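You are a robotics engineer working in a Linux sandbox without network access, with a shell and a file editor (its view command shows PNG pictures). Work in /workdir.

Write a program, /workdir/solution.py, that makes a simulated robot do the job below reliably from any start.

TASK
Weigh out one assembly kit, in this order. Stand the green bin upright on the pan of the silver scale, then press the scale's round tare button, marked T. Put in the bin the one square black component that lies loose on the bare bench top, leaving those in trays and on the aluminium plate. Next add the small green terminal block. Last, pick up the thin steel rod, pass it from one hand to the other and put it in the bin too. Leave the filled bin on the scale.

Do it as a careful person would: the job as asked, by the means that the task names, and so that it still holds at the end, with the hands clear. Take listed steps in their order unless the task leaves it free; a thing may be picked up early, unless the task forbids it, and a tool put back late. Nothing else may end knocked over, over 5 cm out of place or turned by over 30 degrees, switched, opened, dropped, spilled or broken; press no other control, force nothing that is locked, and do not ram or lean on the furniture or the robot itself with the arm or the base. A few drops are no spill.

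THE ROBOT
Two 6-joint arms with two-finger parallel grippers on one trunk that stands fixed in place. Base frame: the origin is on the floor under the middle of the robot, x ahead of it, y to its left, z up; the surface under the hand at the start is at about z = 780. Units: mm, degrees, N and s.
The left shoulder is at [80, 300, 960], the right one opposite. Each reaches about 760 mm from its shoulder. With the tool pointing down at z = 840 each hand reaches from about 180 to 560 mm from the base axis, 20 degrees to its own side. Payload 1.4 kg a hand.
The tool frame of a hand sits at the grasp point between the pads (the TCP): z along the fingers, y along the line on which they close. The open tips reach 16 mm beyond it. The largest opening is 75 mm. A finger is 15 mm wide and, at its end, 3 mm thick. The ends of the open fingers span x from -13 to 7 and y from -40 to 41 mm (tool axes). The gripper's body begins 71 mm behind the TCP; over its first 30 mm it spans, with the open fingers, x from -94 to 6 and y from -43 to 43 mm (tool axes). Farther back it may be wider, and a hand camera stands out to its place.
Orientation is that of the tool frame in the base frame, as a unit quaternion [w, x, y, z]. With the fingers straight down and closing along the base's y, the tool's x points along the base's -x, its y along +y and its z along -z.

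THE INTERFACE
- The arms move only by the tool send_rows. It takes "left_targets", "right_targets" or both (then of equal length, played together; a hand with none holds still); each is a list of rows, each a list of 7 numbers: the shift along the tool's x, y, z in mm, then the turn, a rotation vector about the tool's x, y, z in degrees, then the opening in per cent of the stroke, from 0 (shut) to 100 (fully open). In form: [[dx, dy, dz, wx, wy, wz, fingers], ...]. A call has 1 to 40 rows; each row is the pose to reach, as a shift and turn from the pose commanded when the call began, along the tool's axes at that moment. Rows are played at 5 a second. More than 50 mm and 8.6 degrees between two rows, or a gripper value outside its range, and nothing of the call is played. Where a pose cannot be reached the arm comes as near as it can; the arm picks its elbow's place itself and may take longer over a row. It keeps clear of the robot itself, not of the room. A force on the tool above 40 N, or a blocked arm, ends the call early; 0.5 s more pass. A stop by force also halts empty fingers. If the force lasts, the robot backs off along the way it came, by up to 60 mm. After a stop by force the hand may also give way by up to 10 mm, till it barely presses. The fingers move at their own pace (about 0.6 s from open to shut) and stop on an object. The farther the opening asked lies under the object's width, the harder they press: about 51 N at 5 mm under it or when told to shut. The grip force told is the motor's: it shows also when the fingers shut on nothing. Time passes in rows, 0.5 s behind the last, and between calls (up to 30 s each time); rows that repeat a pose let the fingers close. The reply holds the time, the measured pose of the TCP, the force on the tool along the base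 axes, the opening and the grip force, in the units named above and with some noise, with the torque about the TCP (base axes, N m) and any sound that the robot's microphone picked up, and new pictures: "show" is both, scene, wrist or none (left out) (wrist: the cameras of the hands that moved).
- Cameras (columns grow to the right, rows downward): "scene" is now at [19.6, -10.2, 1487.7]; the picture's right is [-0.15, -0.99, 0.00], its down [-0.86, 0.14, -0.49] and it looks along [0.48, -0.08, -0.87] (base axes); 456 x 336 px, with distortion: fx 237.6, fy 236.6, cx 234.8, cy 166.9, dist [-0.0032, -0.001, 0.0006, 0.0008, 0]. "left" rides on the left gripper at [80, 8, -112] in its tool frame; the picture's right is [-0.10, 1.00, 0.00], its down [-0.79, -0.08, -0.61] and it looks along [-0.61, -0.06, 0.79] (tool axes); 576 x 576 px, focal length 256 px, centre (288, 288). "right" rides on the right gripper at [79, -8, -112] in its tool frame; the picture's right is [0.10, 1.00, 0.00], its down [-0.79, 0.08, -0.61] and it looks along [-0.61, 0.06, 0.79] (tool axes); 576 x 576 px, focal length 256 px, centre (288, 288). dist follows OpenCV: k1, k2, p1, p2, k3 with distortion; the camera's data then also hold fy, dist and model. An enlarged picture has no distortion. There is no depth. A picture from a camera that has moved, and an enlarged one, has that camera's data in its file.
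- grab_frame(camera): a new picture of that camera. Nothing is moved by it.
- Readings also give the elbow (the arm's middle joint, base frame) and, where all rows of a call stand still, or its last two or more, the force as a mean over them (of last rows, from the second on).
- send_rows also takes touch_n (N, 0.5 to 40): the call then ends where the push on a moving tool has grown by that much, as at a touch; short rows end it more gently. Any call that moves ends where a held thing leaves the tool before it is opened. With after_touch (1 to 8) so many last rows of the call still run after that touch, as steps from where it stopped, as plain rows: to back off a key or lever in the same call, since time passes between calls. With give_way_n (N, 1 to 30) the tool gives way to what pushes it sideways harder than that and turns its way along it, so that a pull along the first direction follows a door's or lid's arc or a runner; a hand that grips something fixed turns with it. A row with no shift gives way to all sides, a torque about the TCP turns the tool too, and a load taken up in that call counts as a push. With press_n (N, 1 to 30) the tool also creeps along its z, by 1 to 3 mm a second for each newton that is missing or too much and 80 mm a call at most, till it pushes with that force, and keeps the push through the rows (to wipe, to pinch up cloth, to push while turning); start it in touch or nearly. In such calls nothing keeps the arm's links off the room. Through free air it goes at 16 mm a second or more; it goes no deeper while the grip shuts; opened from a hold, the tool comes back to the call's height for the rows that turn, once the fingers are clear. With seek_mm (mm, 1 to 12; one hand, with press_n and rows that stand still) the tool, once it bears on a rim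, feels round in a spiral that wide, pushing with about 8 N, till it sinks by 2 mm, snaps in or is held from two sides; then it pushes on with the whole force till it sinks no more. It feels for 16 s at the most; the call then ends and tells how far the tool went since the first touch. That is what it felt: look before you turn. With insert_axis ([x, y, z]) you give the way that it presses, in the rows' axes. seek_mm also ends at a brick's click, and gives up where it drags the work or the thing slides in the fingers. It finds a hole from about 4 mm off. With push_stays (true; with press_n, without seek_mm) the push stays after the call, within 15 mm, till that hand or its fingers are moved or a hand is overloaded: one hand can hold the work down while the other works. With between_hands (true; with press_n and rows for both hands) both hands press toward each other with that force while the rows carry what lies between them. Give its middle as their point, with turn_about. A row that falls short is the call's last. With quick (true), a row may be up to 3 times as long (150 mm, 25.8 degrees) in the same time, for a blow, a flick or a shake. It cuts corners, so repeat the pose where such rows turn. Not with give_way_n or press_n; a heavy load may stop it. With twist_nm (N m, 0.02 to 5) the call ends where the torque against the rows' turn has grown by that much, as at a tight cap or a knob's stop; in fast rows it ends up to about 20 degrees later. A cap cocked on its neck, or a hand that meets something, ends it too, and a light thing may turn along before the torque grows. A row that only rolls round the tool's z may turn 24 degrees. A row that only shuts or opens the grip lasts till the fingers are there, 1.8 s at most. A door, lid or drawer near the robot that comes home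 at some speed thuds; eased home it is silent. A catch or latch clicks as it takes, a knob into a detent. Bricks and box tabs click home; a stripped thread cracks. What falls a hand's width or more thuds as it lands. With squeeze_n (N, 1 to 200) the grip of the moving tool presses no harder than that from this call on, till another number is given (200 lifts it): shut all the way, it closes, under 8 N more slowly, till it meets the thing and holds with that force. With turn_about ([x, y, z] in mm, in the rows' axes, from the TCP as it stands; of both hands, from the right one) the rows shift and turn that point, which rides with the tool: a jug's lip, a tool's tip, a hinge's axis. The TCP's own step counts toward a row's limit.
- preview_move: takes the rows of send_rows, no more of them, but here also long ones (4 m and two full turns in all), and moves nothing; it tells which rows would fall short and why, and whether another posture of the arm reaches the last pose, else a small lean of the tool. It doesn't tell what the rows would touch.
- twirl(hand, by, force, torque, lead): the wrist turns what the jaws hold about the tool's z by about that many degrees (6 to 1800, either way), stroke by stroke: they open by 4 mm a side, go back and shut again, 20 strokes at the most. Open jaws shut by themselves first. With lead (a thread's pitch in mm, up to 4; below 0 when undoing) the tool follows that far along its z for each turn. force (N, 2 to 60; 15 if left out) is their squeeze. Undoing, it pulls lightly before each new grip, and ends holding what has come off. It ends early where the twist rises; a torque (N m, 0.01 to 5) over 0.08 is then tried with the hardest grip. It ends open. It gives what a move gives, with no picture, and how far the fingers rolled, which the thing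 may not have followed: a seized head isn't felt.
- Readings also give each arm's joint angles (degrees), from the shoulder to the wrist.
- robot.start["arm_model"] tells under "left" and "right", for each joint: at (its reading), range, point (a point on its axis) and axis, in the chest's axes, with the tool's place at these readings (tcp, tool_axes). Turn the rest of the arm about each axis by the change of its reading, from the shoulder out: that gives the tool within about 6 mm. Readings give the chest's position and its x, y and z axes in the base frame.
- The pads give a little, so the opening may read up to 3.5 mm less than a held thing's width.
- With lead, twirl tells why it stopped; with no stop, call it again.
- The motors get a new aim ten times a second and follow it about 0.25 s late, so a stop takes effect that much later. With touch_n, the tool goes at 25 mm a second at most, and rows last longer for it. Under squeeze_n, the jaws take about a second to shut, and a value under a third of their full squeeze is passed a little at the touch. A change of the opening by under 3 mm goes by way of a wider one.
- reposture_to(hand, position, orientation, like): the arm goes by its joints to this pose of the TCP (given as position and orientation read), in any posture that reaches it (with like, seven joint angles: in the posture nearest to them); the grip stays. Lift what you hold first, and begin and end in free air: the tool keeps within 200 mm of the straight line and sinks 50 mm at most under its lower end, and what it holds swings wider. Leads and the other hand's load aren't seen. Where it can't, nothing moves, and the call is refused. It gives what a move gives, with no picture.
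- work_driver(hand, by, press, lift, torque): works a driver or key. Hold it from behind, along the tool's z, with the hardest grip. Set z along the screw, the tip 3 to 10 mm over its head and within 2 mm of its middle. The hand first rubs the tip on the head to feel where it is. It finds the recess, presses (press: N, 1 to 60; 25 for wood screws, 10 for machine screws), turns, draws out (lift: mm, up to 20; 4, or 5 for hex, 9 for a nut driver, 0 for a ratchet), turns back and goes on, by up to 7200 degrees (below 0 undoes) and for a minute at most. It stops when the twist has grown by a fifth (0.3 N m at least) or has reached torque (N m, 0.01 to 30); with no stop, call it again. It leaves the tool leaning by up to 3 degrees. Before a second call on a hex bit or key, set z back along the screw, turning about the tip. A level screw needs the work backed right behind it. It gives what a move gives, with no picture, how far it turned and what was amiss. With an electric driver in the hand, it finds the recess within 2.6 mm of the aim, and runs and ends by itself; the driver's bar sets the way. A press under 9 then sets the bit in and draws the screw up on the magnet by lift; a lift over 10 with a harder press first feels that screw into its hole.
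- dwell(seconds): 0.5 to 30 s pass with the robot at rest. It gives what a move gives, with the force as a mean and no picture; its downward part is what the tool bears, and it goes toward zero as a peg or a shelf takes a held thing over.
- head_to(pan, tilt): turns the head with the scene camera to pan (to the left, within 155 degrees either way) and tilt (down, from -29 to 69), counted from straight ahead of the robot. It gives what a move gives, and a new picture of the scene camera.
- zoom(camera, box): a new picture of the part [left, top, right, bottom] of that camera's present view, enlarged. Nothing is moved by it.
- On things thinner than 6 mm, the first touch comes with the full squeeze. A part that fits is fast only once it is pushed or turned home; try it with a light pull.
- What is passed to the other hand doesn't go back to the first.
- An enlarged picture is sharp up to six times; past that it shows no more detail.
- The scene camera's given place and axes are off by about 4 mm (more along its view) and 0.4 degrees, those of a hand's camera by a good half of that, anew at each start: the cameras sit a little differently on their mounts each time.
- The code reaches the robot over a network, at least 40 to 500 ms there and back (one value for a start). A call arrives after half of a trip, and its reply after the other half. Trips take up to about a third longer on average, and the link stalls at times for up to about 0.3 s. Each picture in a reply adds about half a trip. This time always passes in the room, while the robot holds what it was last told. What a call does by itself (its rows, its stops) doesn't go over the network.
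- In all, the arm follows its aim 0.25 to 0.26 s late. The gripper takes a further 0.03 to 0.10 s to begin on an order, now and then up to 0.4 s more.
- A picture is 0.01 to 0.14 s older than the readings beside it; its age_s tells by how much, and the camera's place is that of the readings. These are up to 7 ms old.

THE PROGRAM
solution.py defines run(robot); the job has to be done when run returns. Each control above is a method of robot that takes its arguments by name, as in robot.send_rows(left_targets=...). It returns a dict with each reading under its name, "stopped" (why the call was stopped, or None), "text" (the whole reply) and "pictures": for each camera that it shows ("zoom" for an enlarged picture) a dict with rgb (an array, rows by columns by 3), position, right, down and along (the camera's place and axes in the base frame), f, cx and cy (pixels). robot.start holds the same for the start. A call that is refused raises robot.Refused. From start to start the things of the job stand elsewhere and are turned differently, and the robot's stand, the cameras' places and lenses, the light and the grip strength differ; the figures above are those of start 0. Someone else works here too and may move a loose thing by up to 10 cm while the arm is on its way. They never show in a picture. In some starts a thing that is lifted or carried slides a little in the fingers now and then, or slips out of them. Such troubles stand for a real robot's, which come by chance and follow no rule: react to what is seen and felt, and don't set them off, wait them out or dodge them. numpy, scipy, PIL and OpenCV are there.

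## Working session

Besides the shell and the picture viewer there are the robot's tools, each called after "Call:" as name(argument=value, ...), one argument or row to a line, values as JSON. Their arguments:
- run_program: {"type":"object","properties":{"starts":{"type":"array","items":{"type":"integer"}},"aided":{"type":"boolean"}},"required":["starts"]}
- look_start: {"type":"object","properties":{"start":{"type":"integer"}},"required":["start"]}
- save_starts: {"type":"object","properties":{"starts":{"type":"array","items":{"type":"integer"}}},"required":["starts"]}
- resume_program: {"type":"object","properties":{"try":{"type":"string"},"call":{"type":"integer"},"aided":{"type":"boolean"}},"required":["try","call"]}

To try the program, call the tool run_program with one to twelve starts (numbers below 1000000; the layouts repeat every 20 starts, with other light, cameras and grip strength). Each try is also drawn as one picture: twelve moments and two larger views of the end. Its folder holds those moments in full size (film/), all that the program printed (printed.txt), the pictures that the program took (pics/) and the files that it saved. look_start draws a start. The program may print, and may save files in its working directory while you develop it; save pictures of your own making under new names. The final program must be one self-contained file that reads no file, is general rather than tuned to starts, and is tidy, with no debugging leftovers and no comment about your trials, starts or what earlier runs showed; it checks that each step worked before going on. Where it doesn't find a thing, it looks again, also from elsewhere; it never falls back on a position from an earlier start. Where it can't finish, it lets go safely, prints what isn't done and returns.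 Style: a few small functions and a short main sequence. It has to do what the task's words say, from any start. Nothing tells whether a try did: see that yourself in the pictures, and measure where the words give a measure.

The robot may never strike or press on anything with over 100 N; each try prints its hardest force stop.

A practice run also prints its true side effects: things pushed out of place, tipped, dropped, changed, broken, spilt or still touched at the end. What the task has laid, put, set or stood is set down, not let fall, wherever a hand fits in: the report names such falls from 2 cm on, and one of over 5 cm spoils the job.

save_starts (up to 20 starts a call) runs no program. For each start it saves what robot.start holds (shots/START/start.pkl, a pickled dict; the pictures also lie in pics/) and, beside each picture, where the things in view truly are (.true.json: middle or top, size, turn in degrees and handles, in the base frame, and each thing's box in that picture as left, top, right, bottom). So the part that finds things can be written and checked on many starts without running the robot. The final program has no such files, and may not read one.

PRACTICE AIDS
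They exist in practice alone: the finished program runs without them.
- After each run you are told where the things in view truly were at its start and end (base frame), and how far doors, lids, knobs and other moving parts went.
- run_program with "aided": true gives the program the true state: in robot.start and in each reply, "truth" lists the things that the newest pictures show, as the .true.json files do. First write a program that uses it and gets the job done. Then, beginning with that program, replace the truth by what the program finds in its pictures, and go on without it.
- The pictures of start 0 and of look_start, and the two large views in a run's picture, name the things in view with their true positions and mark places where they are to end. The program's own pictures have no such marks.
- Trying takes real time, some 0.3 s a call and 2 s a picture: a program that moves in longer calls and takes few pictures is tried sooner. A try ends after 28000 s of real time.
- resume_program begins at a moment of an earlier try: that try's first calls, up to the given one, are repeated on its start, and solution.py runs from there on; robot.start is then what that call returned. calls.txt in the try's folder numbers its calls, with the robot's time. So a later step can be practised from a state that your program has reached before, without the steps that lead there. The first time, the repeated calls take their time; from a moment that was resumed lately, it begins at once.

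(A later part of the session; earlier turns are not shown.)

```bash
cd /workdir && ls && wc -l src/*.py && cat src/1_base.py src/2_vision.py
```

```text
dev
pics
runs
shots
solution.py
src
start0
  124 src/1_base.py
  175 src/2_vision.py
  178 src/3_arm.py
   66 src/4_plan.py
  167 src/5_task.py
  710 total
"""Weigh out one assembly kit: bin on the scale, tare, then component, terminal block and rod.

Lengths are in mm and angles in degrees, in the base frame. The head camera finds things. The arms
are soft and misread their own pose, so each approach is corrected with that hand's camera.
"""
from itertools import product
from typing import NamedTuple

import cv2
import numpy as np
from scipy.optimize import least_squares
from scipy.spatial import ConvexHull
from scipy.spatial.transform import Rotation

UP = np.array([0.0, 0.0, 1.0])
BENCH = 780.0   # height of the bench top
CRUISE = 895.0  # fingertips at this height pass over everything on the bench
TIP = 16.0      # the fingertips lie this far beyond the TCP
STROKE = 75.0   # widest opening
REACH = 497.0   # shoulder to wrist, with the elbow still a little bent
DIAGONAL = -30  # heading of the bin's diagonal


class Missed(Exception):
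    """An attempt failed, but can be made again."""


class Unfinished(Exception):
    """A step cannot be done."""


# ---------------------------------------------------------------- geometry

def turn(axis, degrees):
    return Rotation.from_euler(axis, degrees, degrees=True).as_matrix()


def attitude(yaw=0.0, pitch=0.0, roll=0.0):
    """Tool axes: fingers down, swung ahead by pitch and to the left by roll, then turned by yaw."""
    return turn("ZXY", [yaw, roll, 180 - pitch])


def rotvec(matrix):
    return Rotation.from_matrix(matrix).as_rotvec(degrees=True)


def heading(vector):
    return np.degrees(np.arctan2(vector[1], vector[0]))


def wrap(degrees, period=360):
    return (degrees + period / 2) % period - period / 2


class Pose(NamedTuple):
    at: np.ndarray
    axes: np.ndarray = np.eye(3)

    @property
    def yaw(self):
        return heading(self.axes[:, 0])

    def place(self, local):
        return np.asarray(local) @ self.axes.T + self.at

    def local(self, points):
        return (np.asarray(points) - self.at) @ self.axes

    def shifted(self, shift):
        return Pose(self.at + shift, self.axes)

    def __matmul__(self, local):
        return Pose(self.place(local.at), self.axes @ local.axes)


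def slab(length, width, radius, *heights):
    """Points round a rectangle with rounded corners, at each of the heights."""
    arc = np.radians([0, 22.5, 45, 67.5, 90])
    corner = np.c_[length / 2 - radius * (1 - np.cos(arc)), width / 2 - radius * (1 - np.sin(arc))]
    return np.array([[sx * x, sy * y, z] for x, y in corner for sx, sy, z in product((1, -1), (1, -1), heights)])


class Thing:
    """A convex thing, as points about its middle with the long side along x. The face always shows
    the thing's colour; the walls below it may mirror their surroundings instead."""

    def __init__(self, name, colour, face, *foot):
        self.name, self.colour, self.face = name, colour, face
        self.shape = np.concatenate([face, *foot])
        self.half = np.abs(self.shape).max(axis=0)
        self.symmetry = 90 if self.half[0] == self.half[1] else 180


RIM = Thing("rim", "green", slab(156, 106, 11, 30, 27))
BIN = Thing("green bin", "green", RIM.shape, slab(146, 96, 7, -30))
SCALE = Thing("scale", "grey", slab(220, 170, 18, 9), slab(220, 170, 18, -9))
COMPONENT = Thing("black component", "black", slab(25, 25, 2, 3), slab(25, 25, 2, -3))
BLOCK = Thing("terminal block", "green", np.r_[slab(32, 7, 1, 7), slab(32, 10, 1, -7)], slab(32, 11.5, 1, 3, -7))
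ROD = Thing("steel rod", "grey", slab(6, 6, 3, 72.5, -72.5)[:, ::-1])

# On the scale: the middle of a bin that stands on the pan, the display and the tare button.
ON_PAN, DISPLAY, BUTTON = Pose((20, 0, 39)), Pose((-86, 0, 9)), Pose((-86, -55, 12))
# Boxes, as pose and half sizes: the walls of the bin, and the plate that carries the robot's shoulders.
WALLS = [(Pose((75.5 * side, 0, 0)), (2.5, 53, 30)) for side in (1, -1)]
WALLS += [(Pose((0, 50.5 * side, 0)), (78, 2.5, 30)) for side in (1, -1)]
SHELF = Pose((37, 0, 860)), (115, 408, 75)


def finger(opening, side):
    """Points along the edges of one finger, in tool axes from the fingertips."""
    back = np.arange(0.0, 88.0, 4.0)
    wide = np.interp(back, [0, 51, 61, 71], [7, 57, 72, 95])
    thick = np.interp(back, [0, 21, 48, 71], [3, 6, 15, 25])
    return np.concatenate([np.c_[x + 0 * back, side * (opening / 2 + y + 0 * back), -back]
                           for x, y in product((7, -wide), (0, thick))])


def hand(opening):
    """Points on both fingers, the gripper's body and its camera."""
    body = product((-94, -44, 6), (-56, 56), (-87, -130))
    camera = product((69, 91), (-20, 20), (-117, -139))
    return np.concatenate([finger(opening, 1), finger(opening, -1), [*body, *camera]])


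# ---------------------------------------------------------------- pictures

class Picture:
    """One picture with its camera. Warmth tells the brown bench from all else; `grey` is the warmth
    that this camera gives to a grey surface."""

    def __init__(self, name, data, grey=0.0):
        self.name, self.grey, self.rgb = name, grey, data["rgb"]
        self.f, self.centre = data["f"], np.array([data["cx"], data["cy"]]) - 0.5
        self.camera = Pose(np.array(data["position"]), np.array([data["right"], data["down"], data["along"]]).T)
        red, self.light, blue = cv2.split(cv2.GaussianBlur(np.log(np.float32(self.rgb) + 4), (0, 0), 1.0))
        self.warmth = red - blue - grey
        self.green = self.light - (red + blue) / 2 > 0.25
        self.hidden = np.pad(np.zeros(np.subtract(blue.shape, 2), bool), 1, constant_values=True)

    def project(self, points):
        seen = self.camera.local(points)
        return self.f * seen[..., :2] / np.maximum(seen[..., 2:], 5) + self.centre

    def on_plane(self, pixels, height):
        rays = np.c_[(pixels - self.centre) / self.f, np.ones(len(pixels))] @ self.camera.axes.T
        return self.camera.at + rays * (height - self.camera.at[2]) / np.minimum(rays[:, 2:], -0.05)

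    def cover(self, pixels):
        """Mask of the convex hull of the pixels."""
        hull = cv2.convexHull(np.int32(np.round(pixels)))
        return cv2.fillConvexPoly(np.zeros(self.hidden.shape, np.uint8), hull, 1) > 0

    def from_above(self, pose, ahead, across):
        """Brightness of the patch round a pose, upright as seen from above, at 3 pixels to the mm."""
        x, y = np.mgrid[3 * ahead:-3 * ahead:-1, 3 * across:-3 * across:-1] / 3
        pixels = np.float32(self.project(pose.place(np.dstack([x, y, 0 * x]))))
        return cv2.remap(self.light, pixels, None, cv2.INTER_LINEAR)


def grow(mask, pixels):
    return cv2.distanceTransform(np.uint8(~mask), cv2.DIST_L2, 5) <= pixels


def patches(picture, thing, near):
    """Outlines of the patches that stand out from the bench, and the mask of all that could hide the
    thing. For small things that includes whatever is broad, such as trays and plates with their contents."""
    mask, hidden = picture.green | (picture.warmth < 0.18), picture.hidden
    if thing is BIN:
        mask = ~grow(~grow(picture.green, 10), 10)
    elif thing is SCALE:
        hidden = hidden | grow(picture.green, 4)
    else:
        distance = max(picture.camera.local(near.place(thing.shape))[:, 2].min(), 50)
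        broad = 1.3 * np.hypot(*thing.half[1:]) * picture.f / distance + 2
        hidden = hidden | grow(~grow(~mask, broad), broad + 2)
    outlines, _ = cv2.findContours(np.uint8(mask & ~hidden), cv2.RETR_EXTERNAL, cv2.CHAIN_APPROX_NONE)
    return [outline[:, 0] for outline in outlines if cv2.contourArea(outline) > 60], hidden


def has_colour(picture, patch, colour):
    if colour == "black":
        return np.median(picture.light[patch]) < np.median(picture.light[grow(patch, 12) & ~patch]) - 0.3
    return (picture.green[patch].mean() > 0.25) == (colour == "green")


def fit(picture, thing, edge, start, doubt):
    """Fit the thing's outline to the edge pixels; gives the misfit and the pose. Doubt tells how far
    height and tilt may be off."""
    def posed(change):
        return Pose(start.at + change[:3], turn("zyx", change[3:6]) @ start.axes)

    def outside(points):
        sides = ConvexHull(picture.project(points)).equations
        return (edge @ sides[:, :2].T + sides[:, 2]).max(axis=1) + 0.5

    def misfit(change, softness):
        pose, blur = posed(change), change[6]
        off = np.clip(0, outside(pose.place(thing.shape)) + blur, outside(pose.place(thing.face)) + blur)
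        off = np.sign(off) * softness * np.sqrt(np.log1p((off / softness) ** 2) * 100 / len(edge))
        return np.r_[1.5 * off / softness, change / (50, 50, doubt, 30, doubt, doubt, 0.3 if thing in (BIN, RIM) else 1)]

    rough = least_squares(misfit, np.zeros(7), args=(10,), max_nfev=30, ftol=1e-4)
    fine = least_squares(misfit, rough.x, args=(1.5,), max_nfev=30, ftol=1e-4)
    return fine.cost, posed(fine.x)


def locate(picture, thing, near, least=0.7, doubt=0.1):
    """The pose of the thing, at about the height of the pose `near`; None if no patch has its shape
    with an overlap of `least`."""
    def shown(points, pose):
        return picture.cover(picture.project(pose.place(points))) & ~hidden

    outlines, hidden = patches(picture, thing, near)
    doubtful, found = grow(hidden, 2), None
    for outline in outlines:
        patch = picture.cover(outline) & ~hidden
        outer = grow(~picture.cover(outline), 4) & ~doubtful
        edge = outline[outer[outline[:, 1], outline[:, 0]]]
        middle, sides, yaw = cv2.minAreaRect(np.float32(picture.on_plane(outline, near.at[2])[:, :2]))
        yaw = near.yaw + wrap(yaw + 90 * (sides[1] > sides[0]) - near.yaw, thing.symmetry)
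        starts = [start for start in (near, Pose(np.array([*middle, near.at[2]]), turn("z", yaw)))
                  if 0.4 < shown(thing.shape, start).sum() / patch.sum() < 2.5 and shown(thing.shape, start)[patch].any()]
        if not starts or len(edge) < 0.3 * len(outline) or not has_colour(picture, patch, thing.colour):
            continue
        fits = [fit(picture, thing, edge[::1 + len(edge) // 200], start, doubt) for start in starts]
        pose = min(fits, key=lambda result: result[0])[1]
        whole = ConvexHull(picture.project(pose.place(thing.face))).volume
        overlap = shown(thing.shape, pose)[patch].sum() / max((shown(thing.face, pose) | patch).sum(), whole / 2)
        if overlap > least:
            least, found = overlap, pose
            picture.dbg = overlap, edge, min(f[0] for f in fits)  #DBG
    LOG("   LOC", thing.name, picture.name, found and (found.at, round(found.yaw, 1), np.degrees(found.axes[:2, 2]), "d", found.at - near.at, "m%.2f c%.0f" % (picture.dbg[0], picture.dbg[2])))  #DBG
    return found


def locate_rim(picture, near):
    """The pose of the bin from close by, or None. The pan mirrors its green, so the rim is fitted to
    the line where the green falls off most steeply. Any tilt is taken to be the camera's own."""
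    def trace(pose):
        for spread in (0.3, 0.15, 0.07):
            points = spokes[:, None] * np.linspace(1 - spread, 1 + spread, 60)[:, None] + BIN.half[2] * UP
            pixels = np.float32(picture.project(pose.place(points)))
            fall = -np.gradient(cv2.blur(cv2.remap(vivid, pixels, None, cv2.INTER_LINEAR), (3, 1)), axis=1)
            in_view = cv2.remap(np.uint8(~picture.hidden), pixels[:, 20:40], None, cv2.INTER_NEAREST).all(axis=1)
            if in_view.mean() < 0.4:
                return np.inf, pose
            start = Pose(np.array([*pose.at[:2], near.at[2]]), turn("z", pose.yaw))
            misfit, pose = fit(picture, RIM, pixels[in_view, fall[in_view].argmax(axis=1)], start, 3)
        edges[misfit] = pixels[in_view, fall[in_view].argmax(axis=1)]  #DBG
        return misfit, pose

    edges = {}  #DBG
    vivid = cv2.GaussianBlur(np.float32(picture.rgb @ (-0.5, 1.12, -0.5)), (0, 0), 1.0)
    spokes = turn("z", np.arange(0, 360, 2)[:, None])[:, :, 0]
    spokes /= np.abs(spokes / BIN.half).max(axis=1, keepdims=True)
    starts = [near.shifted((x, y, 0)) for x, y in ((0, 0), (12, 12), (12, -12), (-12, 12), (-12, -12))]
    misfit, pose = min(map(trace, starts), key=lambda result: result[0])
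    LOG("   LOC rim", pose.at, round(pose.yaw, 1), np.degrees(pose.axes[:2, 2]), "d", pose.at - near.at, np.int32(sorted(edges)))  #DBG
    picture.fitted, picture.dbg = pose, (np.int32(sorted(edges)), edges.get(misfit), misfit)  #DBG
    return Pose(pose.place(BIN.half[2] * UP) - BIN.half[2] * UP, turn("z", pose.yaw)) if misfit < 90 else None


def locate_raised_rod(picture):
    """The pose of a level rod in the air, or None. It has to run from its free end out of the foot of
    the picture, before the bare bench; its width in each row tells how far away it is."""
    bench = np.log(np.float32(cv2.medianBlur(picture.rgb, 151)) + 4)
    unlike = np.hypot(picture.light - bench[..., 1], picture.warmth + picture.grey - bench[..., 0] + bench[..., 2])
    _, labels, sizes, _ = cv2.connectedComponentsWithStats(np.uint8(grow(~grow(unlike < 0.17, 4), 4)))
    patch = labels == np.argmax([0, *sizes[1:, cv2.CC_STAT_HEIGHT]])
    rows = np.flatnonzero(patch.any(axis=1))
    left, right = patch[rows].argmax(axis=1), patch.shape[1] - patch[rows, ::-1].argmax(axis=1)
    pixels = np.c_[(left + right - 1) / 2, rows]
    rays = np.c_[pixels - picture.centre, np.full(len(rows), picture.f)]
    heights = picture.camera.place(rays * 2 * ROD.half[1] / (right - left)[:, None])[:, 2]
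    line = picture.on_plane(pixels, np.median(heights))
    sure = line[np.abs(heights - np.median(heights)) < 8]
    if len(sure) < max(len(rows) / 2, 100) or len(rows) == len(patch):
        return None
    rod = Pose(sure.mean(axis=0), turn("z", heading([1, np.polyfit(sure[:, 0], sure[:, 1], 1)[0]])))
    picture.dbg = patch, heights, len(sure), len(rows)  #DBG
    return rod @ Pose((rod.local(line[0])[0] + ROD.half[0] + 1.5, 0, 0))


def locate_button(picture, near):
    """The pose of the dark disc with the white T, or None."""
    mark = cv2.circle(np.ones((66, 66), np.float32), (33, 33), 27, 0, -1)
    mark[17:23, 16:40] = mark[17:46, 25:31] = 1.6
    match = cv2.matchTemplate(picture.from_above(near, 40, 40), cv2.GaussianBlur(mark, (0, 0), 2), cv2.TM_CCOEFF_NORMED)
    ahead, across = 40 - (np.array(np.unravel_index(match.argmax(), match.shape)) + 33) / 3
    LOG("   LOC button", ahead, across, float(match.max()))  #DBG
    return near @ Pose((ahead, across, 0)) if match.max() > 0.55 else None


def differ(display, other):
    """Whether two pictures of the display show different figures before the unit."""
    LOG("   DISPLAY", float(cv2.matchTemplate(display, other[10:-22, 15:100], cv2.TM_CCOEFF_NORMED).max()))  #DBG
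    return cv2.matchTemplate(display, other[10:-22, 15:100], cv2.TM_CCOEFF_NORMED).max() < 0.9
```

```bash
cd /workdir && cat src/3_arm.py src/4_plan.py
```

```text
# ---------------------------------------------------------------- the robot

class Arm:
    """One arm, steered by the pose of its fingertips. Rows count from the commanded pose, `aim`."""

    def __init__(self, robot, name, side):
        self.robot, self.name, self.side = robot, name, side
        self.shoulder = np.array([60.0, 300.0 * side, 960.0])
        self.grey = np.median(Picture(name, robot.start["pictures"][name]).warmth[500:560, 240:340])  # its own wrist
        self.opening, self.held, self.taken_at = STROKE, None, None
        self.read(robot.start)
        self.aim = self.pose

    def read(self, reply):
        axes = Rotation.from_quat(np.roll(reply[self.name + "_orientation"], -1)).as_matrix()
        self.pose = Pose(reply[self.name + "_position"] + TIP * axes[:, 2], axes)
        self.gap = reply[self.name + "_finger_gap"]

    def strain(self, pose):
        """How far a pose lies beyond the easy reach of the arm and the roll of its wrist."""
        wrist = pose.place((-44, 0, -166 - TIP)) - self.shoulder
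        out = np.hypot(*wrist[:2])
        pitch = np.arctan2(pose.axes[:2, 2] @ wrist[:2] / out, -pose.axes[2, 2])
        stretch = np.hypot(out - 20 - 74 * np.sin(pitch), wrist[2] + 74 * np.cos(pitch))
        roll = abs(wrap(pose.yaw + 180 - heading(wrist)))
        return max(stretch - REACH, 0) + max(150 - out, 0) + max(roll - 100, 0)

    def move(self, goal, opening=None, step=30.0, hold=0):
        """Go straight to the goal, by `step` a row."""
        self.opening = self.opening if opening is None else min(opening, STROKE)
        shift, spin = self.aim.local(goal.at), rotvec(self.aim.axes.T @ goal.axes)
        count = int(np.clip(np.ceil(max(np.linalg.norm(shift) / step, np.linalg.norm(spin) / 6)), 1, 40 - hold))
        rows = []
        for part in np.r_[1:count + 1, [count] * hold] / count:
            swing = TIP * (UP - Rotation.from_rotvec(part * spin, degrees=True).apply(UP))
            rows.append([*(part * shift + swing), *(part * spin), 100 * self.opening / STROKE])
        reply = self.robot.send_rows(**{self.name + "_targets": np.round(rows, 3).tolist()})
        self.read(reply)
        LOG(self.name[0], reply["time_s"], "aim", goal.at, "err", self.pose.at - goal.at, rotvec(self.pose.axes @ goal.axes.T), "F", np.array(reply[self.name + "_force"]), "gap", self.gap, reply["text"].split("head pan")[1].split("\n")[1:] or "", reply["stopped"] or "")  #DBG
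        short = np.linalg.norm(self.pose.at - goal.at) > 35 or np.linalg.norm(rotvec(self.pose.axes.T @ goal.axes)) > 6
        if short: LOG("   SHORT")  #DBG
        self.aim = self.pose if short or reply["stopped"] else goal
        if self.held and self.gap < 1:
            lost, self.held = self.held, None
            raise Missed(f"the {lost.name} slipped out of the fingers")

    def nudge(self, goal):
        """Add to the command what the measured pose still lacks."""
        self.move(Pose(self.aim.at + goal.at - self.pose.at, goal.axes @ self.pose.axes.T @ self.aim.axes), step=10)

    def settle(self, goal, opening=None, step=20.0):
        self.move(goal, opening, step)
        for _ in range(2):
            if np.linalg.norm(goal.at - self.pose.at) > 2:
                self.nudge(goal)

    def rise(self, height):
        if self.pose.at[2] < height - 8:
            self.settle(self.pose.shifted((height - self.pose.at[2]) * UP), step=15)

    def travel(self, goal, opening=None):
        """Go up, across and down to the goal."""
        self.rise(CRUISE)
        self.move(goal.shifted(max(CRUISE - goal.at[2], 0) * UP), opening)
        self.settle(goal)

    def lower(self, goal, beyond=0.0):
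        """Go down to the goal, or up to `beyond` past it, in ever shorter steps until something bears the hand."""
        stalls = 0
        for _ in range(25):
            height = self.pose.at[2] - goal.at[2]
            if height + beyond < 1.5 or stalls == 2:
                break
            drop = 4 if stalls else min(height + beyond, np.clip(height / 2 - 2, 4, 16))
            if stalls:
                self.move(self.aim.shifted(-drop * UP))
            else:
                self.nudge(goal.shifted((height - drop) * UP))
            stalls = stalls + 1 if self.pose.at[2] - goal.at[2] > height - 0.4 * drop else 0
        LOG("   LOWERED", stalls, self.pose.at - goal.at)  #DBG
        if stalls == 2:
            self.move(self.aim.shifted(5 * UP))
        if self.pose.at[2] - goal.at[2] > 20:
            raise Missed(f"something is in the way of the {self.name} hand")

    def grip(self, thing, width):
        self.move(self.aim, 0, hold=2)
        if not 1 < self.gap < width + 8:
            self.release()
            raise Missed(f"the fingers did not close on the {thing.name}")
        self.held, self.taken_at = thing, self.pose

    def release(self, room=9):
        self.held = None
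        self.move(self.aim, self.gap + room, hold=2)

    def park(self):
        rest = Pose(np.array([270.0, 430.0 * self.side, 980.0]), attitude(0, 10))
        if np.linalg.norm(self.aim.at - rest.at) > 1:
            self.rise(CRUISE)
            self.move(rest)

    def look(self):
        """A picture from the hand's camera, with the fingers masked."""
        picture = Picture(self.name, self.robot.grab_frame(camera=self.name)["pictures"][self.name], self.grey)
        for side in (1, -1):
            picture.hidden |= grow(picture.cover(picture.project(self.pose.place(finger(self.gap, side)))), 6)
        return picture


class Cell:
    """The robot at its bench, with the poses at which things were last seen."""

    def __init__(self, robot):
        self.robot, self.seen, self.spots, self.passed_to = robot, {}, [], None
        self.arms = Arm(robot, "left", 1), Arm(robot, "right", -1)
        self.park()
        view = Picture("scene", robot.head_to(pan=0, tilt=58)["pictures"]["scene"])
        column, row = np.int32(view.project((100, 0, 900)))
        view.grey = np.median(view.warmth[row - 10:row + 10, column - 30:column + 30])  # the robot's own plate
        self.view = view

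    def park(self):
        for arm in self.arms:
            arm.park()

    def arms_by(self, point):
        """The arm on that side of the scale on which the point lies, then the other."""
        return self.arms if point[1] > self.seen[SCALE].at[1] else self.arms[::-1]

    def zoom(self, view, point, factor):
        """A new, enlarged picture of the part of a view round the point."""
        size = np.array(view.rgb.shape[1::-1])
        half = size / factor / 2
        middle = np.clip(view.project(point), half, size - half)
        reply = self.robot.zoom(camera=view.name, box=np.round([*(middle - half), *(middle + half)]).tolist())
        return Picture(view.name, reply["pictures"]["zoom"], view.grey)

    def resting(self, thing, pose):
        """The pose, at the height at which the thing would rest there on the bench or the scale."""
        on_scale = thing is not SCALE and (np.abs(self.seen[SCALE].local(pose.at)) < SCALE.half)[:2].all()
        return pose.shifted((BENCH + thing.half[2] + 2 * SCALE.half[2] * on_scale - pose.at[2]) * UP)

    def lookouts(self, thing):
        """Views, each with a point to look at and an enlargement: from the head first, then from the hands."""
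        if thing in self.seen:
            yield self.view, self.seen[thing].at, 3
        for x, y, factor in [*product([400], (-180, 180), [2.5]), *product((280, 500), (0, -280, 280), [3.5])]:
            yield self.view, np.array([x, y, BENCH]), factor
        for arm, x in product(self.arms, (280, 480)):
            arm.travel(Pose(np.array([x, 300.0 * arm.side, 960]), attitude(-80 * arm.side)))
            view = arm.look()
            for ahead, y in product((-80, 80), (280, 80)):
                yield view, np.array([x + ahead, y * arm.side, BENCH]), 2.5
            arm.park()

    def find(self, thing):
        self.robot.tag = "find " + thing.name  #DBG
        for view, point, factor in self.lookouts(thing):
            level = Pose(np.array([*point[:2], BENCH + thing.half[2]]))
            rough = locate(self.zoom(view, point, factor), thing, level, least=0.6)
            pose = rough and locate(self.zoom(view, rough.at, 4), thing, self.resting(thing, rough), least=0.75)
            if pose:
                self.seen[thing] = pose
                return pose
        raise Unfinished(f"the {thing.name} is nowhere to be seen")

    def display(self):
        """The dark figures on the scale's display, as a picture."""
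        self.robot.tag = "display"  #DBG
        pose = self.seen[SCALE] @ DISPLAY
        light = self.zoom(self.view, pose.at, 5).from_above(pose, 14, 30)
        return cv2.morphologyEx(light, cv2.MORPH_BLACKHAT, np.ones((15, 15)))

    def obstacles(self, *things):
        return [SHELF] + [(self.seen[thing], thing.half) for thing in things]


# ---------------------------------------------------------------- choosing poses for the hand

def awkwardness(arm, pose, points, boxes):
    """The cost of a hand pose: strain on the way down to it, and want of room between its points and the boxes."""
    def distance(box, half):
        beyond = np.abs(box.local(pose.place(points))) - half
        return (np.linalg.norm(np.maximum(beyond, 0), axis=1) + np.minimum(beyond.max(axis=1), 0)).min()

    room = min(distance(*box) for box in boxes)
    return 4 * arm.strain(pose.shifted(70 * UP)) + 0.3 * max(15 - room, 0) ** 2


def plan_bin_grip(cell, start, goal):
    """The arm, and its pose on a long wall of the bin, that suit both ends of the carry."""
    def cost(choice):
        arm, grip = choice
        lean = abs(np.degrees(np.arccos(-grip.axes[2, 2])) - 20)
        return lean + sum(awkwardness(arm, end @ grip, hand(50), [SHELF]) + np.linalg.norm(end.place(grip.at) - arm.shoulder) / 20
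                          for end in (start, goal))

    grips = [Pose((0, y, 0), attitude(yaw, pitch)) for y, yaw, pitch in product((49, -49), (0, 180), range(0, 45, 4))]
    return min(product(cell.arms, grips), key=cost)


def plan_grip(cell, arm, thing):
    """The hand's pose on a small thing, and the width that it closes on."""
    choices = []
    for yaw, pitch in product((0, 90, 180, 270), range(-20, 40, 4)):
        grip = Pose(turn("z", yaw) @ (42 * (thing is ROD), 0, -thing.half[2]), attitude(yaw, pitch))
        width, pose = np.ptp(thing.shape @ grip.axes[:, 1]), cell.seen[thing] @ grip
        cost = awkwardness(arm, pose, hand(width + 28), cell.obstacles(SCALE, BIN)) + abs(pitch) + abs(wrap(pose.yaw + 180)) / 10
        if width + 28 < STROKE:
            choices.append((cost, grip, width))
    return min(choices, key=lambda choice: choice[0])[1:]


class Spot(NamedTuple):
    """A place on or just over the floor of the bin, with the attitude of the hand there."""
    x: float
    y: float
    lift: float
    yaw: float
    pitch: float
    roll: float

    @property
    def pose(self):
        return Pose((self.x, self.y, 6 + self.lift - BIN.half[2]), attitude(self.yaw, self.pitch, self.roll))


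def plan_spot(cell, arm, thing, width):
    """The rod fits only along a diagonal of the bin; the other parts go beside that, apart from each other."""
    def cost(spot):
        beside = min(abs(turn("z", DIAGONAL)[:2, 1] @ spot[:2]), 28)
        apart = min([np.hypot(spot.x - other.x, spot.y - other.y) for other in cell.spots] + [36])
        return (awkwardness(arm, cell.seen[BIN] @ spot.pose, points, walls)
                + (spot.pitch + abs(spot.roll)) / 3 + 2 * spot.lift - beside - apart)

    points, walls = hand(width + 8), [(cell.seen[BIN] @ wall, half) for wall, half in WALLS]
    if thing is ROD:
        places = [0], [0], [0], (DIAGONAL, -DIAGONAL)
    else:
        places = range(-36, 37, 12), range(-16, 17, 8), (0, 7), -arm.side * np.array([0, 20, 40, 60])
    return min(map(Spot._make, product(*places, range(10, 46, 5), (0, -10, 10))), key=cost)
```

```bash
cd /workdir && cat src/5_task.py dev/dbg.py dev/build.sh dev/lg.sh dev/v.py dev/ev.py dev/sub.py
```

```text
# ---------------------------------------------------------------- the steps

def steer(arm, pose, grip, clear, sight):
    """Hover `clear` of the grip on something, until `sight` shows it where the hand expects it; gives its pose."""
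    first = pose
    for _ in range(3):
        expected, pose = pose, sight(arm.look(), pose)
        if not pose or np.linalg.norm(pose.at - first.at) > 40 or abs(wrap(pose.yaw - first.yaw)) > 20:
            raise Missed(f"the {arm.name} hand does not see its target where it was")
        pose = Pose(pose.at, turn("z", pose.yaw))
        arm.nudge((pose @ grip).shifted(clear))
        if np.linalg.norm(pose.at - expected.at) < 4:
            return pose
    raise Missed(f"the {arm.name} hand does not come to rest over its target")


def stand_bin(cell):
    """Carry the bin to the pan by its wall, unless it stands there already."""
    goal, start = cell.find(SCALE) @ ON_PAN, cell.find(BIN)
    if np.linalg.norm(start.at - goal.at) < 11 and abs(wrap(start.yaw - goal.yaw, 180)) < 10:
        return True
    goal = Pose(goal.at, turn("z", start.yaw + wrap(goal.yaw - start.yaw, 180)))
    arm, grip = plan_bin_grip(cell, start, goal)
    arm.travel((start @ grip).shifted(58 * UP), 50)
    cell.robot.tag = "bin"  #DBG
    pose = steer(arm, start, grip, 52 * UP, locate_rim)
    pose = pose.shifted((start.at[2] - pose.at[2]) * UP)
    arm.lower(pose @ grip)
    arm.grip(BIN, 2)
    goal = Pose(goal.at + pose.at - start.at, turn("z", pose.yaw - start.yaw) @ goal.axes) @ grip
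    arm.rise(goal.at[2] + 26)
    arm.settle(goal.shifted(24 * UP))
    arm.lower(goal, beyond=12)
    arm.release(30)
    return False


def tare(cell):
    before, button = cell.display(), cell.seen[SCALE] @ BUTTON
    arm = cell.arms_by(button.at)[0]
    presses = [Pose((0, 0, 0), attitude(-yaw * arm.side, pitch, roll * arm.side))
               for pitch, roll, yaw in product((0, 10), (15, 8, 25), (90, 70, 110, 130))]
    press = min(presses, key=lambda pose: awkwardness(arm, button @ pose, hand(0), cell.obstacles(BIN)))
    aside = button.axes @ press.axes @ (-14, 0, -26)  # the fingers must not hide the button
    arm.travel((button @ press).shifted(1.5 * aside), 0)
    cell.robot.tag = "button"  #DBG
    button = steer(arm, button, press, aside, locate_button)
    arm.lower(button @ press, beyond=14)
    arm.park()
    return differ(before, cell.display())


def pick(cell, arm, thing):
    """Take a small thing from where it was last seen; gives the hand's pose on it."""
    def sight(picture, near):
        return locate(picture, thing, near)

    cell.robot.tag = "pick " + thing.name  #DBG
    grip, width = plan_grip(cell, arm, thing)
    arm.travel((cell.seen[thing] @ grip).shifted(36 * UP), width + 28)
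    pose = steer(arm, cell.seen[thing], grip, 30 * UP, sight)
    arm.lower(pose @ grip, beyond=12)
    pose = sight(arm.look(), pose)
    if not pose or np.linalg.norm(pose.place(grip.at) - arm.pose.at) > 10:
        raise Missed(f"the {thing.name} is not between the fingers")
    arm.grip(thing, width)
    return grip


def put(cell, arm, spot):
    cell.robot.tag = "put " + arm.held.name  #DBG
    LOG("   SPOT", spot)  #DBG
    arm.travel((cell.seen[BIN] @ spot.pose).shifted(84 * UP))
    pose = steer(arm, cell.seen[BIN], spot.pose, 70 * UP, locate_rim)
    arm.lower(pose @ spot.pose, beyond=0 if spot.lift else 14)
    arm.release(8)
    cell.spots.append(spot)
    arm.park()


def hand_over(cell, giver, taker, grip, spot):
    """Pass the rod low over the bench, both hands leaning apart. The taker grips it in the middle,
    pitched as it will be in the bin."""
    def sight(view, near):
        r = locate_raised_rod(cell.zoom(view, near.place((-ROD.half[0], 0, 0)), 3)); LOG("   LOC raised", r and (r.at, r.yaw, "d", r.at - near.at)); return r  #DBG
        return locate_raised_rod(cell.zoom(view, near.place((-ROD.half[0], 0, 0)), 3))

    def cost(rod):
        return (sum(awkwardness(arm, rod @ pose, hand(STROKE), boxes) for arm, pose in ((giver, give), (taker, take)))
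                + np.linalg.norm(rod.at - cell.seen[ROD].at) / 10)

    cell.robot.tag = "pass"  #DBG
    give = Pose(0 * UP, turn("x", -50 * giver.side) @ turn("z", 180 - grip.yaw)) @ grip
    lean = turn("x", -35 * taker.side)
    take = Pose(lean @ (0, 0, -9), lean @ attitude(0, spot.pitch))
    boxes = [SHELF, (cell.seen[SCALE], SCALE.half + (20, 30, 20)), (cell.seen[BIN], BIN.half + 15)]
    rod = min((Pose(np.array([x, y, BENCH + 40])) for x, y in product(range(280, 421, 20), range(-300, 301, 20))), key=cost)
    giver.rise(BENCH + 45)
    giver.settle(rod @ give, step=15)
    taker.travel((rod @ take).shifted(90 * lean[:, 2]), 52)
    taker.settle((rod @ take).shifted(42 * lean[:, 2]))
    rod = steer(taker, rod, take, 28 * lean[:, 2], sight)
    for back in (10, 0, 0):
        taker.nudge((rod @ take).shifted(back * lean[:, 2]))
    giver.look()  #DBG
    taker.grip(ROD, 6)
    giver.release(25)
    cell.passed_to = taker
    giver.move(giver.aim @ Pose((0, 0, -60)), step=12)
    giver.park()


def add(cell, thing):
    before = cell.display()
    arm, other = cell.arms_by(cell.find(thing).at)
    grip = pick(cell, arm, thing)
    spot = plan_spot(cell, other if thing is ROD else arm, thing, arm.gap)
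    if thing is ROD:
        hand_over(cell, arm, other, grip, spot)
        arm = other
    put(cell, arm, spot)
    return differ(before, cell.display())


def clear_hands(cell):
    """Set down what a hand still holds where it took it, and park."""
    for arm in sorted(cell.arms, key=lambda arm: bool(arm.held)):
        try:
            if arm.held:
                arm.travel(arm.taken_at.shifted(30 * UP))
                arm.lower(arm.taken_at, beyond=45)
                arm.release()
        except Missed as why:
            print(why)
        arm.park()


def insist(step, cell, *args):
    """Repeat a step until it finds its work done."""
    for _ in range(6):
        LOG("STEP", step.__name__, *[getattr(a, "name", a) for a in args])  #DBG
        try:
            if step(cell, *args):
                return
        except Missed as why:
            LOG("MISSED", why)  #DBG
            print(f"Trying again: {why}.")
        finally:
            clear_hands(cell)
    raise Unfinished("it failed at every attempt")


def run(robot):
    cell = Cell(robot)
    steps = [("stand the bin on the scale", stand_bin),
             ("tare the scale", tare),
             ("add the black component", add, COMPONENT),
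             ("add the terminal block", add, BLOCK),
             ("pass the rod over and add it", add, ROD),
             ("leave the filled bin on the scale", stand_bin)]
    for number, (_, step, *args) in enumerate(steps):
        try:
            insist(step, cell, *args)
        except Unfinished as why:
            print(f"Stopped, as {why}. Not done: {'; '.join(step[0] for step in steps[number:])}.")
            return
    print("The kit is weighed out.")
import pickle
np.set_printoptions(precision=1, suppress=True, linewidth=250)
_LINES, _SHOTS, _TRUTH = [], [], {}
def LOG(*a): _LINES.append(" ".join(str(round(x, 2) if isinstance(x, float) else x) for x in a))
class Spy:
    def __init__(self, robot):
        self._r, self.start, self.Refused, self.tag, self.n, self.last = robot, robot.start, robot.Refused, "", 0, dict(robot.start)
        self._note(robot.start)
    def _note(self, r):
        for t in r.get("truth") or []:
            if t["name"] == "finished component" and t["centre"][1] < -280: continue
            old = _TRUTH.get(t["name"])
            if old and "centre" in t and "bristle" not in t["name"] and "raw" not in t["name"] and np.abs(np.subtract(t["centre"], old["centre"])).max() > 1.5:
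                LOG("   TRUE", t["name"], t["centre"], t.get("yaw"), t.get("tilt"))
            _TRUTH[t["name"]] = t
    def __getattr__(self, name):
        def call(**kw):
            r = getattr(self._r, name)(**kw)
            self.n += 1
            self._note(r)
            self.last.update({k: v for k, v in r.items() if k not in ("pictures", "truth", "text")})
            for c, p in r.get("pictures", {}).items():
                LOG("   PIC", len(_SHOTS), "call", self.n, self.tag, kw.get("camera", c))
                _SHOTS.append(dict(tag=self.tag, call=self.n, cam=kw.get("camera", c), kind=name, pic={**p, "rgb": cv2.imencode(".png", p["rgb"])[1]}, truth=dict(_TRUTH), last={k: v for k, v in self.last.items() if k not in ("pictures", "truth", "text", "arm_model")}))
            return r
        return call
_run = run
def run(robot):
    try: _run(Spy(robot))
    finally:
        open("log.txt", "w").write("\n".join(_LINES) + "\n")
        pickle.dump(_SHOTS, open("shots.pkl", "wb"))
#!/bin/bash
# build.sh [final]
cd /workdir
if [ "$1" = final ]; then cat src/*.py | grep -v '#DBG' > solution.py; else cat src/*.py dev/dbg.py > solution.py; fi
python3 -m py_compile solution.py && wc -l solution.py; rm -rf __pycache__
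#!/bin/bash
# condensed log: moves only when they carry a message
grep -v -E '^[lr] [0-9.]+ aim .* gap [0-9.-]+ *$' /workdir/runs/$1/log.txt | awk '/TRUE/{k=$2 $3; if(k==pk){last=$0; next} if(last)print last; last=""; pk=k; print; next} {if(last)print last; last=""; pk=""; print}' | sed -E 's/array\(//g; s/np.float64\(//g; s/[()\x27,]//g; s/  +/ /g; s/\[ /[/g; s/\[-?0\. -?0\.\] //' | awk '/^ PIC/{if(p)print p; p=" #"$2; next} {print p $0; p=""}' | cut -c1-${2:-200}
from ev import *
# v.py run:idx[:thing] ...   shows the picture and its masks
ims=[]; L={}
for a in sys.argv[1:]:
    r,i,*k=a.split(':'); d='/workdir/runs/'+r.replace('/','_start')
    if d not in L: S=load(d); L[d]=S,greys(d,S)
    S,g=L[d]; s=S[int(i)]; p=P(s,g); im=(255*(p.rgb/255.)**.6).astype(np.uint8)
    if k:
        n=[x for x in NAMES if k[0] in x][0]; th=NAMES[n]
        T=true(s,n) if n in s['truth'] else Pose(np.array([*tool(s,s['cam']).at[:2],785]) if s['cam']!='scene' else p.on_plane(np.array([[228,167.]]),785)[0])
        o,h=patches(p,th,T); im[h]=im[h]*[.7,.5,.5]
        for c in o: im[c[::2,1],c[::2,0]]=(255,255,0)
    if s['cam']!='scene' and s['kind']!='zoom': im=im[:335,60:516] if not k or k[0]=='bin' else cv2.resize(im[130:298,174:402],None,fx=2,fy=2,interpolation=cv2.INTER_NEAREST)
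    elif s['cam']!='scene': im=cv2.resize(im,(335,335),interpolation=cv2.INTER_AREA)
    ims.append(label(im,a))
mont(ims,'/workdir/dev/m.png',min(3,len(ims)))
from sh import *
import time
def LOG(*a): pass
exec(''.join(open(f).read() for f in sorted(glob.glob('/workdir/src/*.py'))))
np.set_printoptions(precision=1,suppress=True,linewidth=200)
NAMES={'good bin':BIN,'parts scale':SCALE,'finished component':COMPONENT,'terminal block':BLOCK,'steel rod':ROD}
def tool(s,h):
    A=Rotation.from_quat(np.roll(s['last'][h+'_orientation'],-1)).as_matrix()
    return Pose(s['last'][h+'_position']+TIP*A[:,2],A)
def greys(d,S):
    g={}
    p=Picture('',pic([s for s in S if s['kind']=='head_to'][0])); u,v=np.int32(p.project(np.array([100,0,900.]))); g['scene']=np.median(p.warmth[v-10:v+10,u-30:u+30])
    for h in('left','right'):
        L=[s for s in S if s['cam']==h and s['kind']!='zoom']
        g[h]=np.median(Picture('',pic(L[0])).warmth[500:560,240:340]) if L else 0
    return g
def P(s,g):
    p=Picture(s['cam'],pic(s),g[s['cam']])
    if s['cam']!='scene':
        for side in(1,-1): p.hidden|=grow(p.cover(p.project(tool(s,s['cam']).place(finger(s['last'][s['cam']+'_finger_gap'],side)))),p.f*0.025)
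    return p
def true(s,n):
    t=s['truth'][n]; return Pose(np.array(t['centre']),turn('z',wrap(t['yaw']+(0 if n=='terminal block' else 90),180)))
def draw(p,thing,pose,t):
    im=(255*(p.rgb/255.)**.7).astype(np.uint8); im[p.hidden]//=2
    if pose is not None:
        cv2.polylines(im,[np.int32(cv2.convexHull(np.float32(p.project(pose.place(thing.shape))))*16)],True,(255,0,255),1,cv2.LINE_AA,4)
        [cv2.circle(im,tuple(map(int,np.round(e))),1,(255,255,0),-1) for e in p.dbg[1][::1+len(p.dbg[1])//200]]
    return label(im[:336] if im.shape[0]>400 and 'rod_' not in t else im,t)
def sub(f,*pairs):
    s=open(f).read()
    for a,b in zip(pairs[::2],pairs[1::2]):
        assert a in s,(f,a); s=s.replace(a,b)
    open(f,'w').write(s)
def between(f,a,b,new):
    s=open(f).read(); i=s.index(a); j=s.index(b,i) if b else len(s)
    open(f,'w').write(s[:i]+new+s[j:])
```

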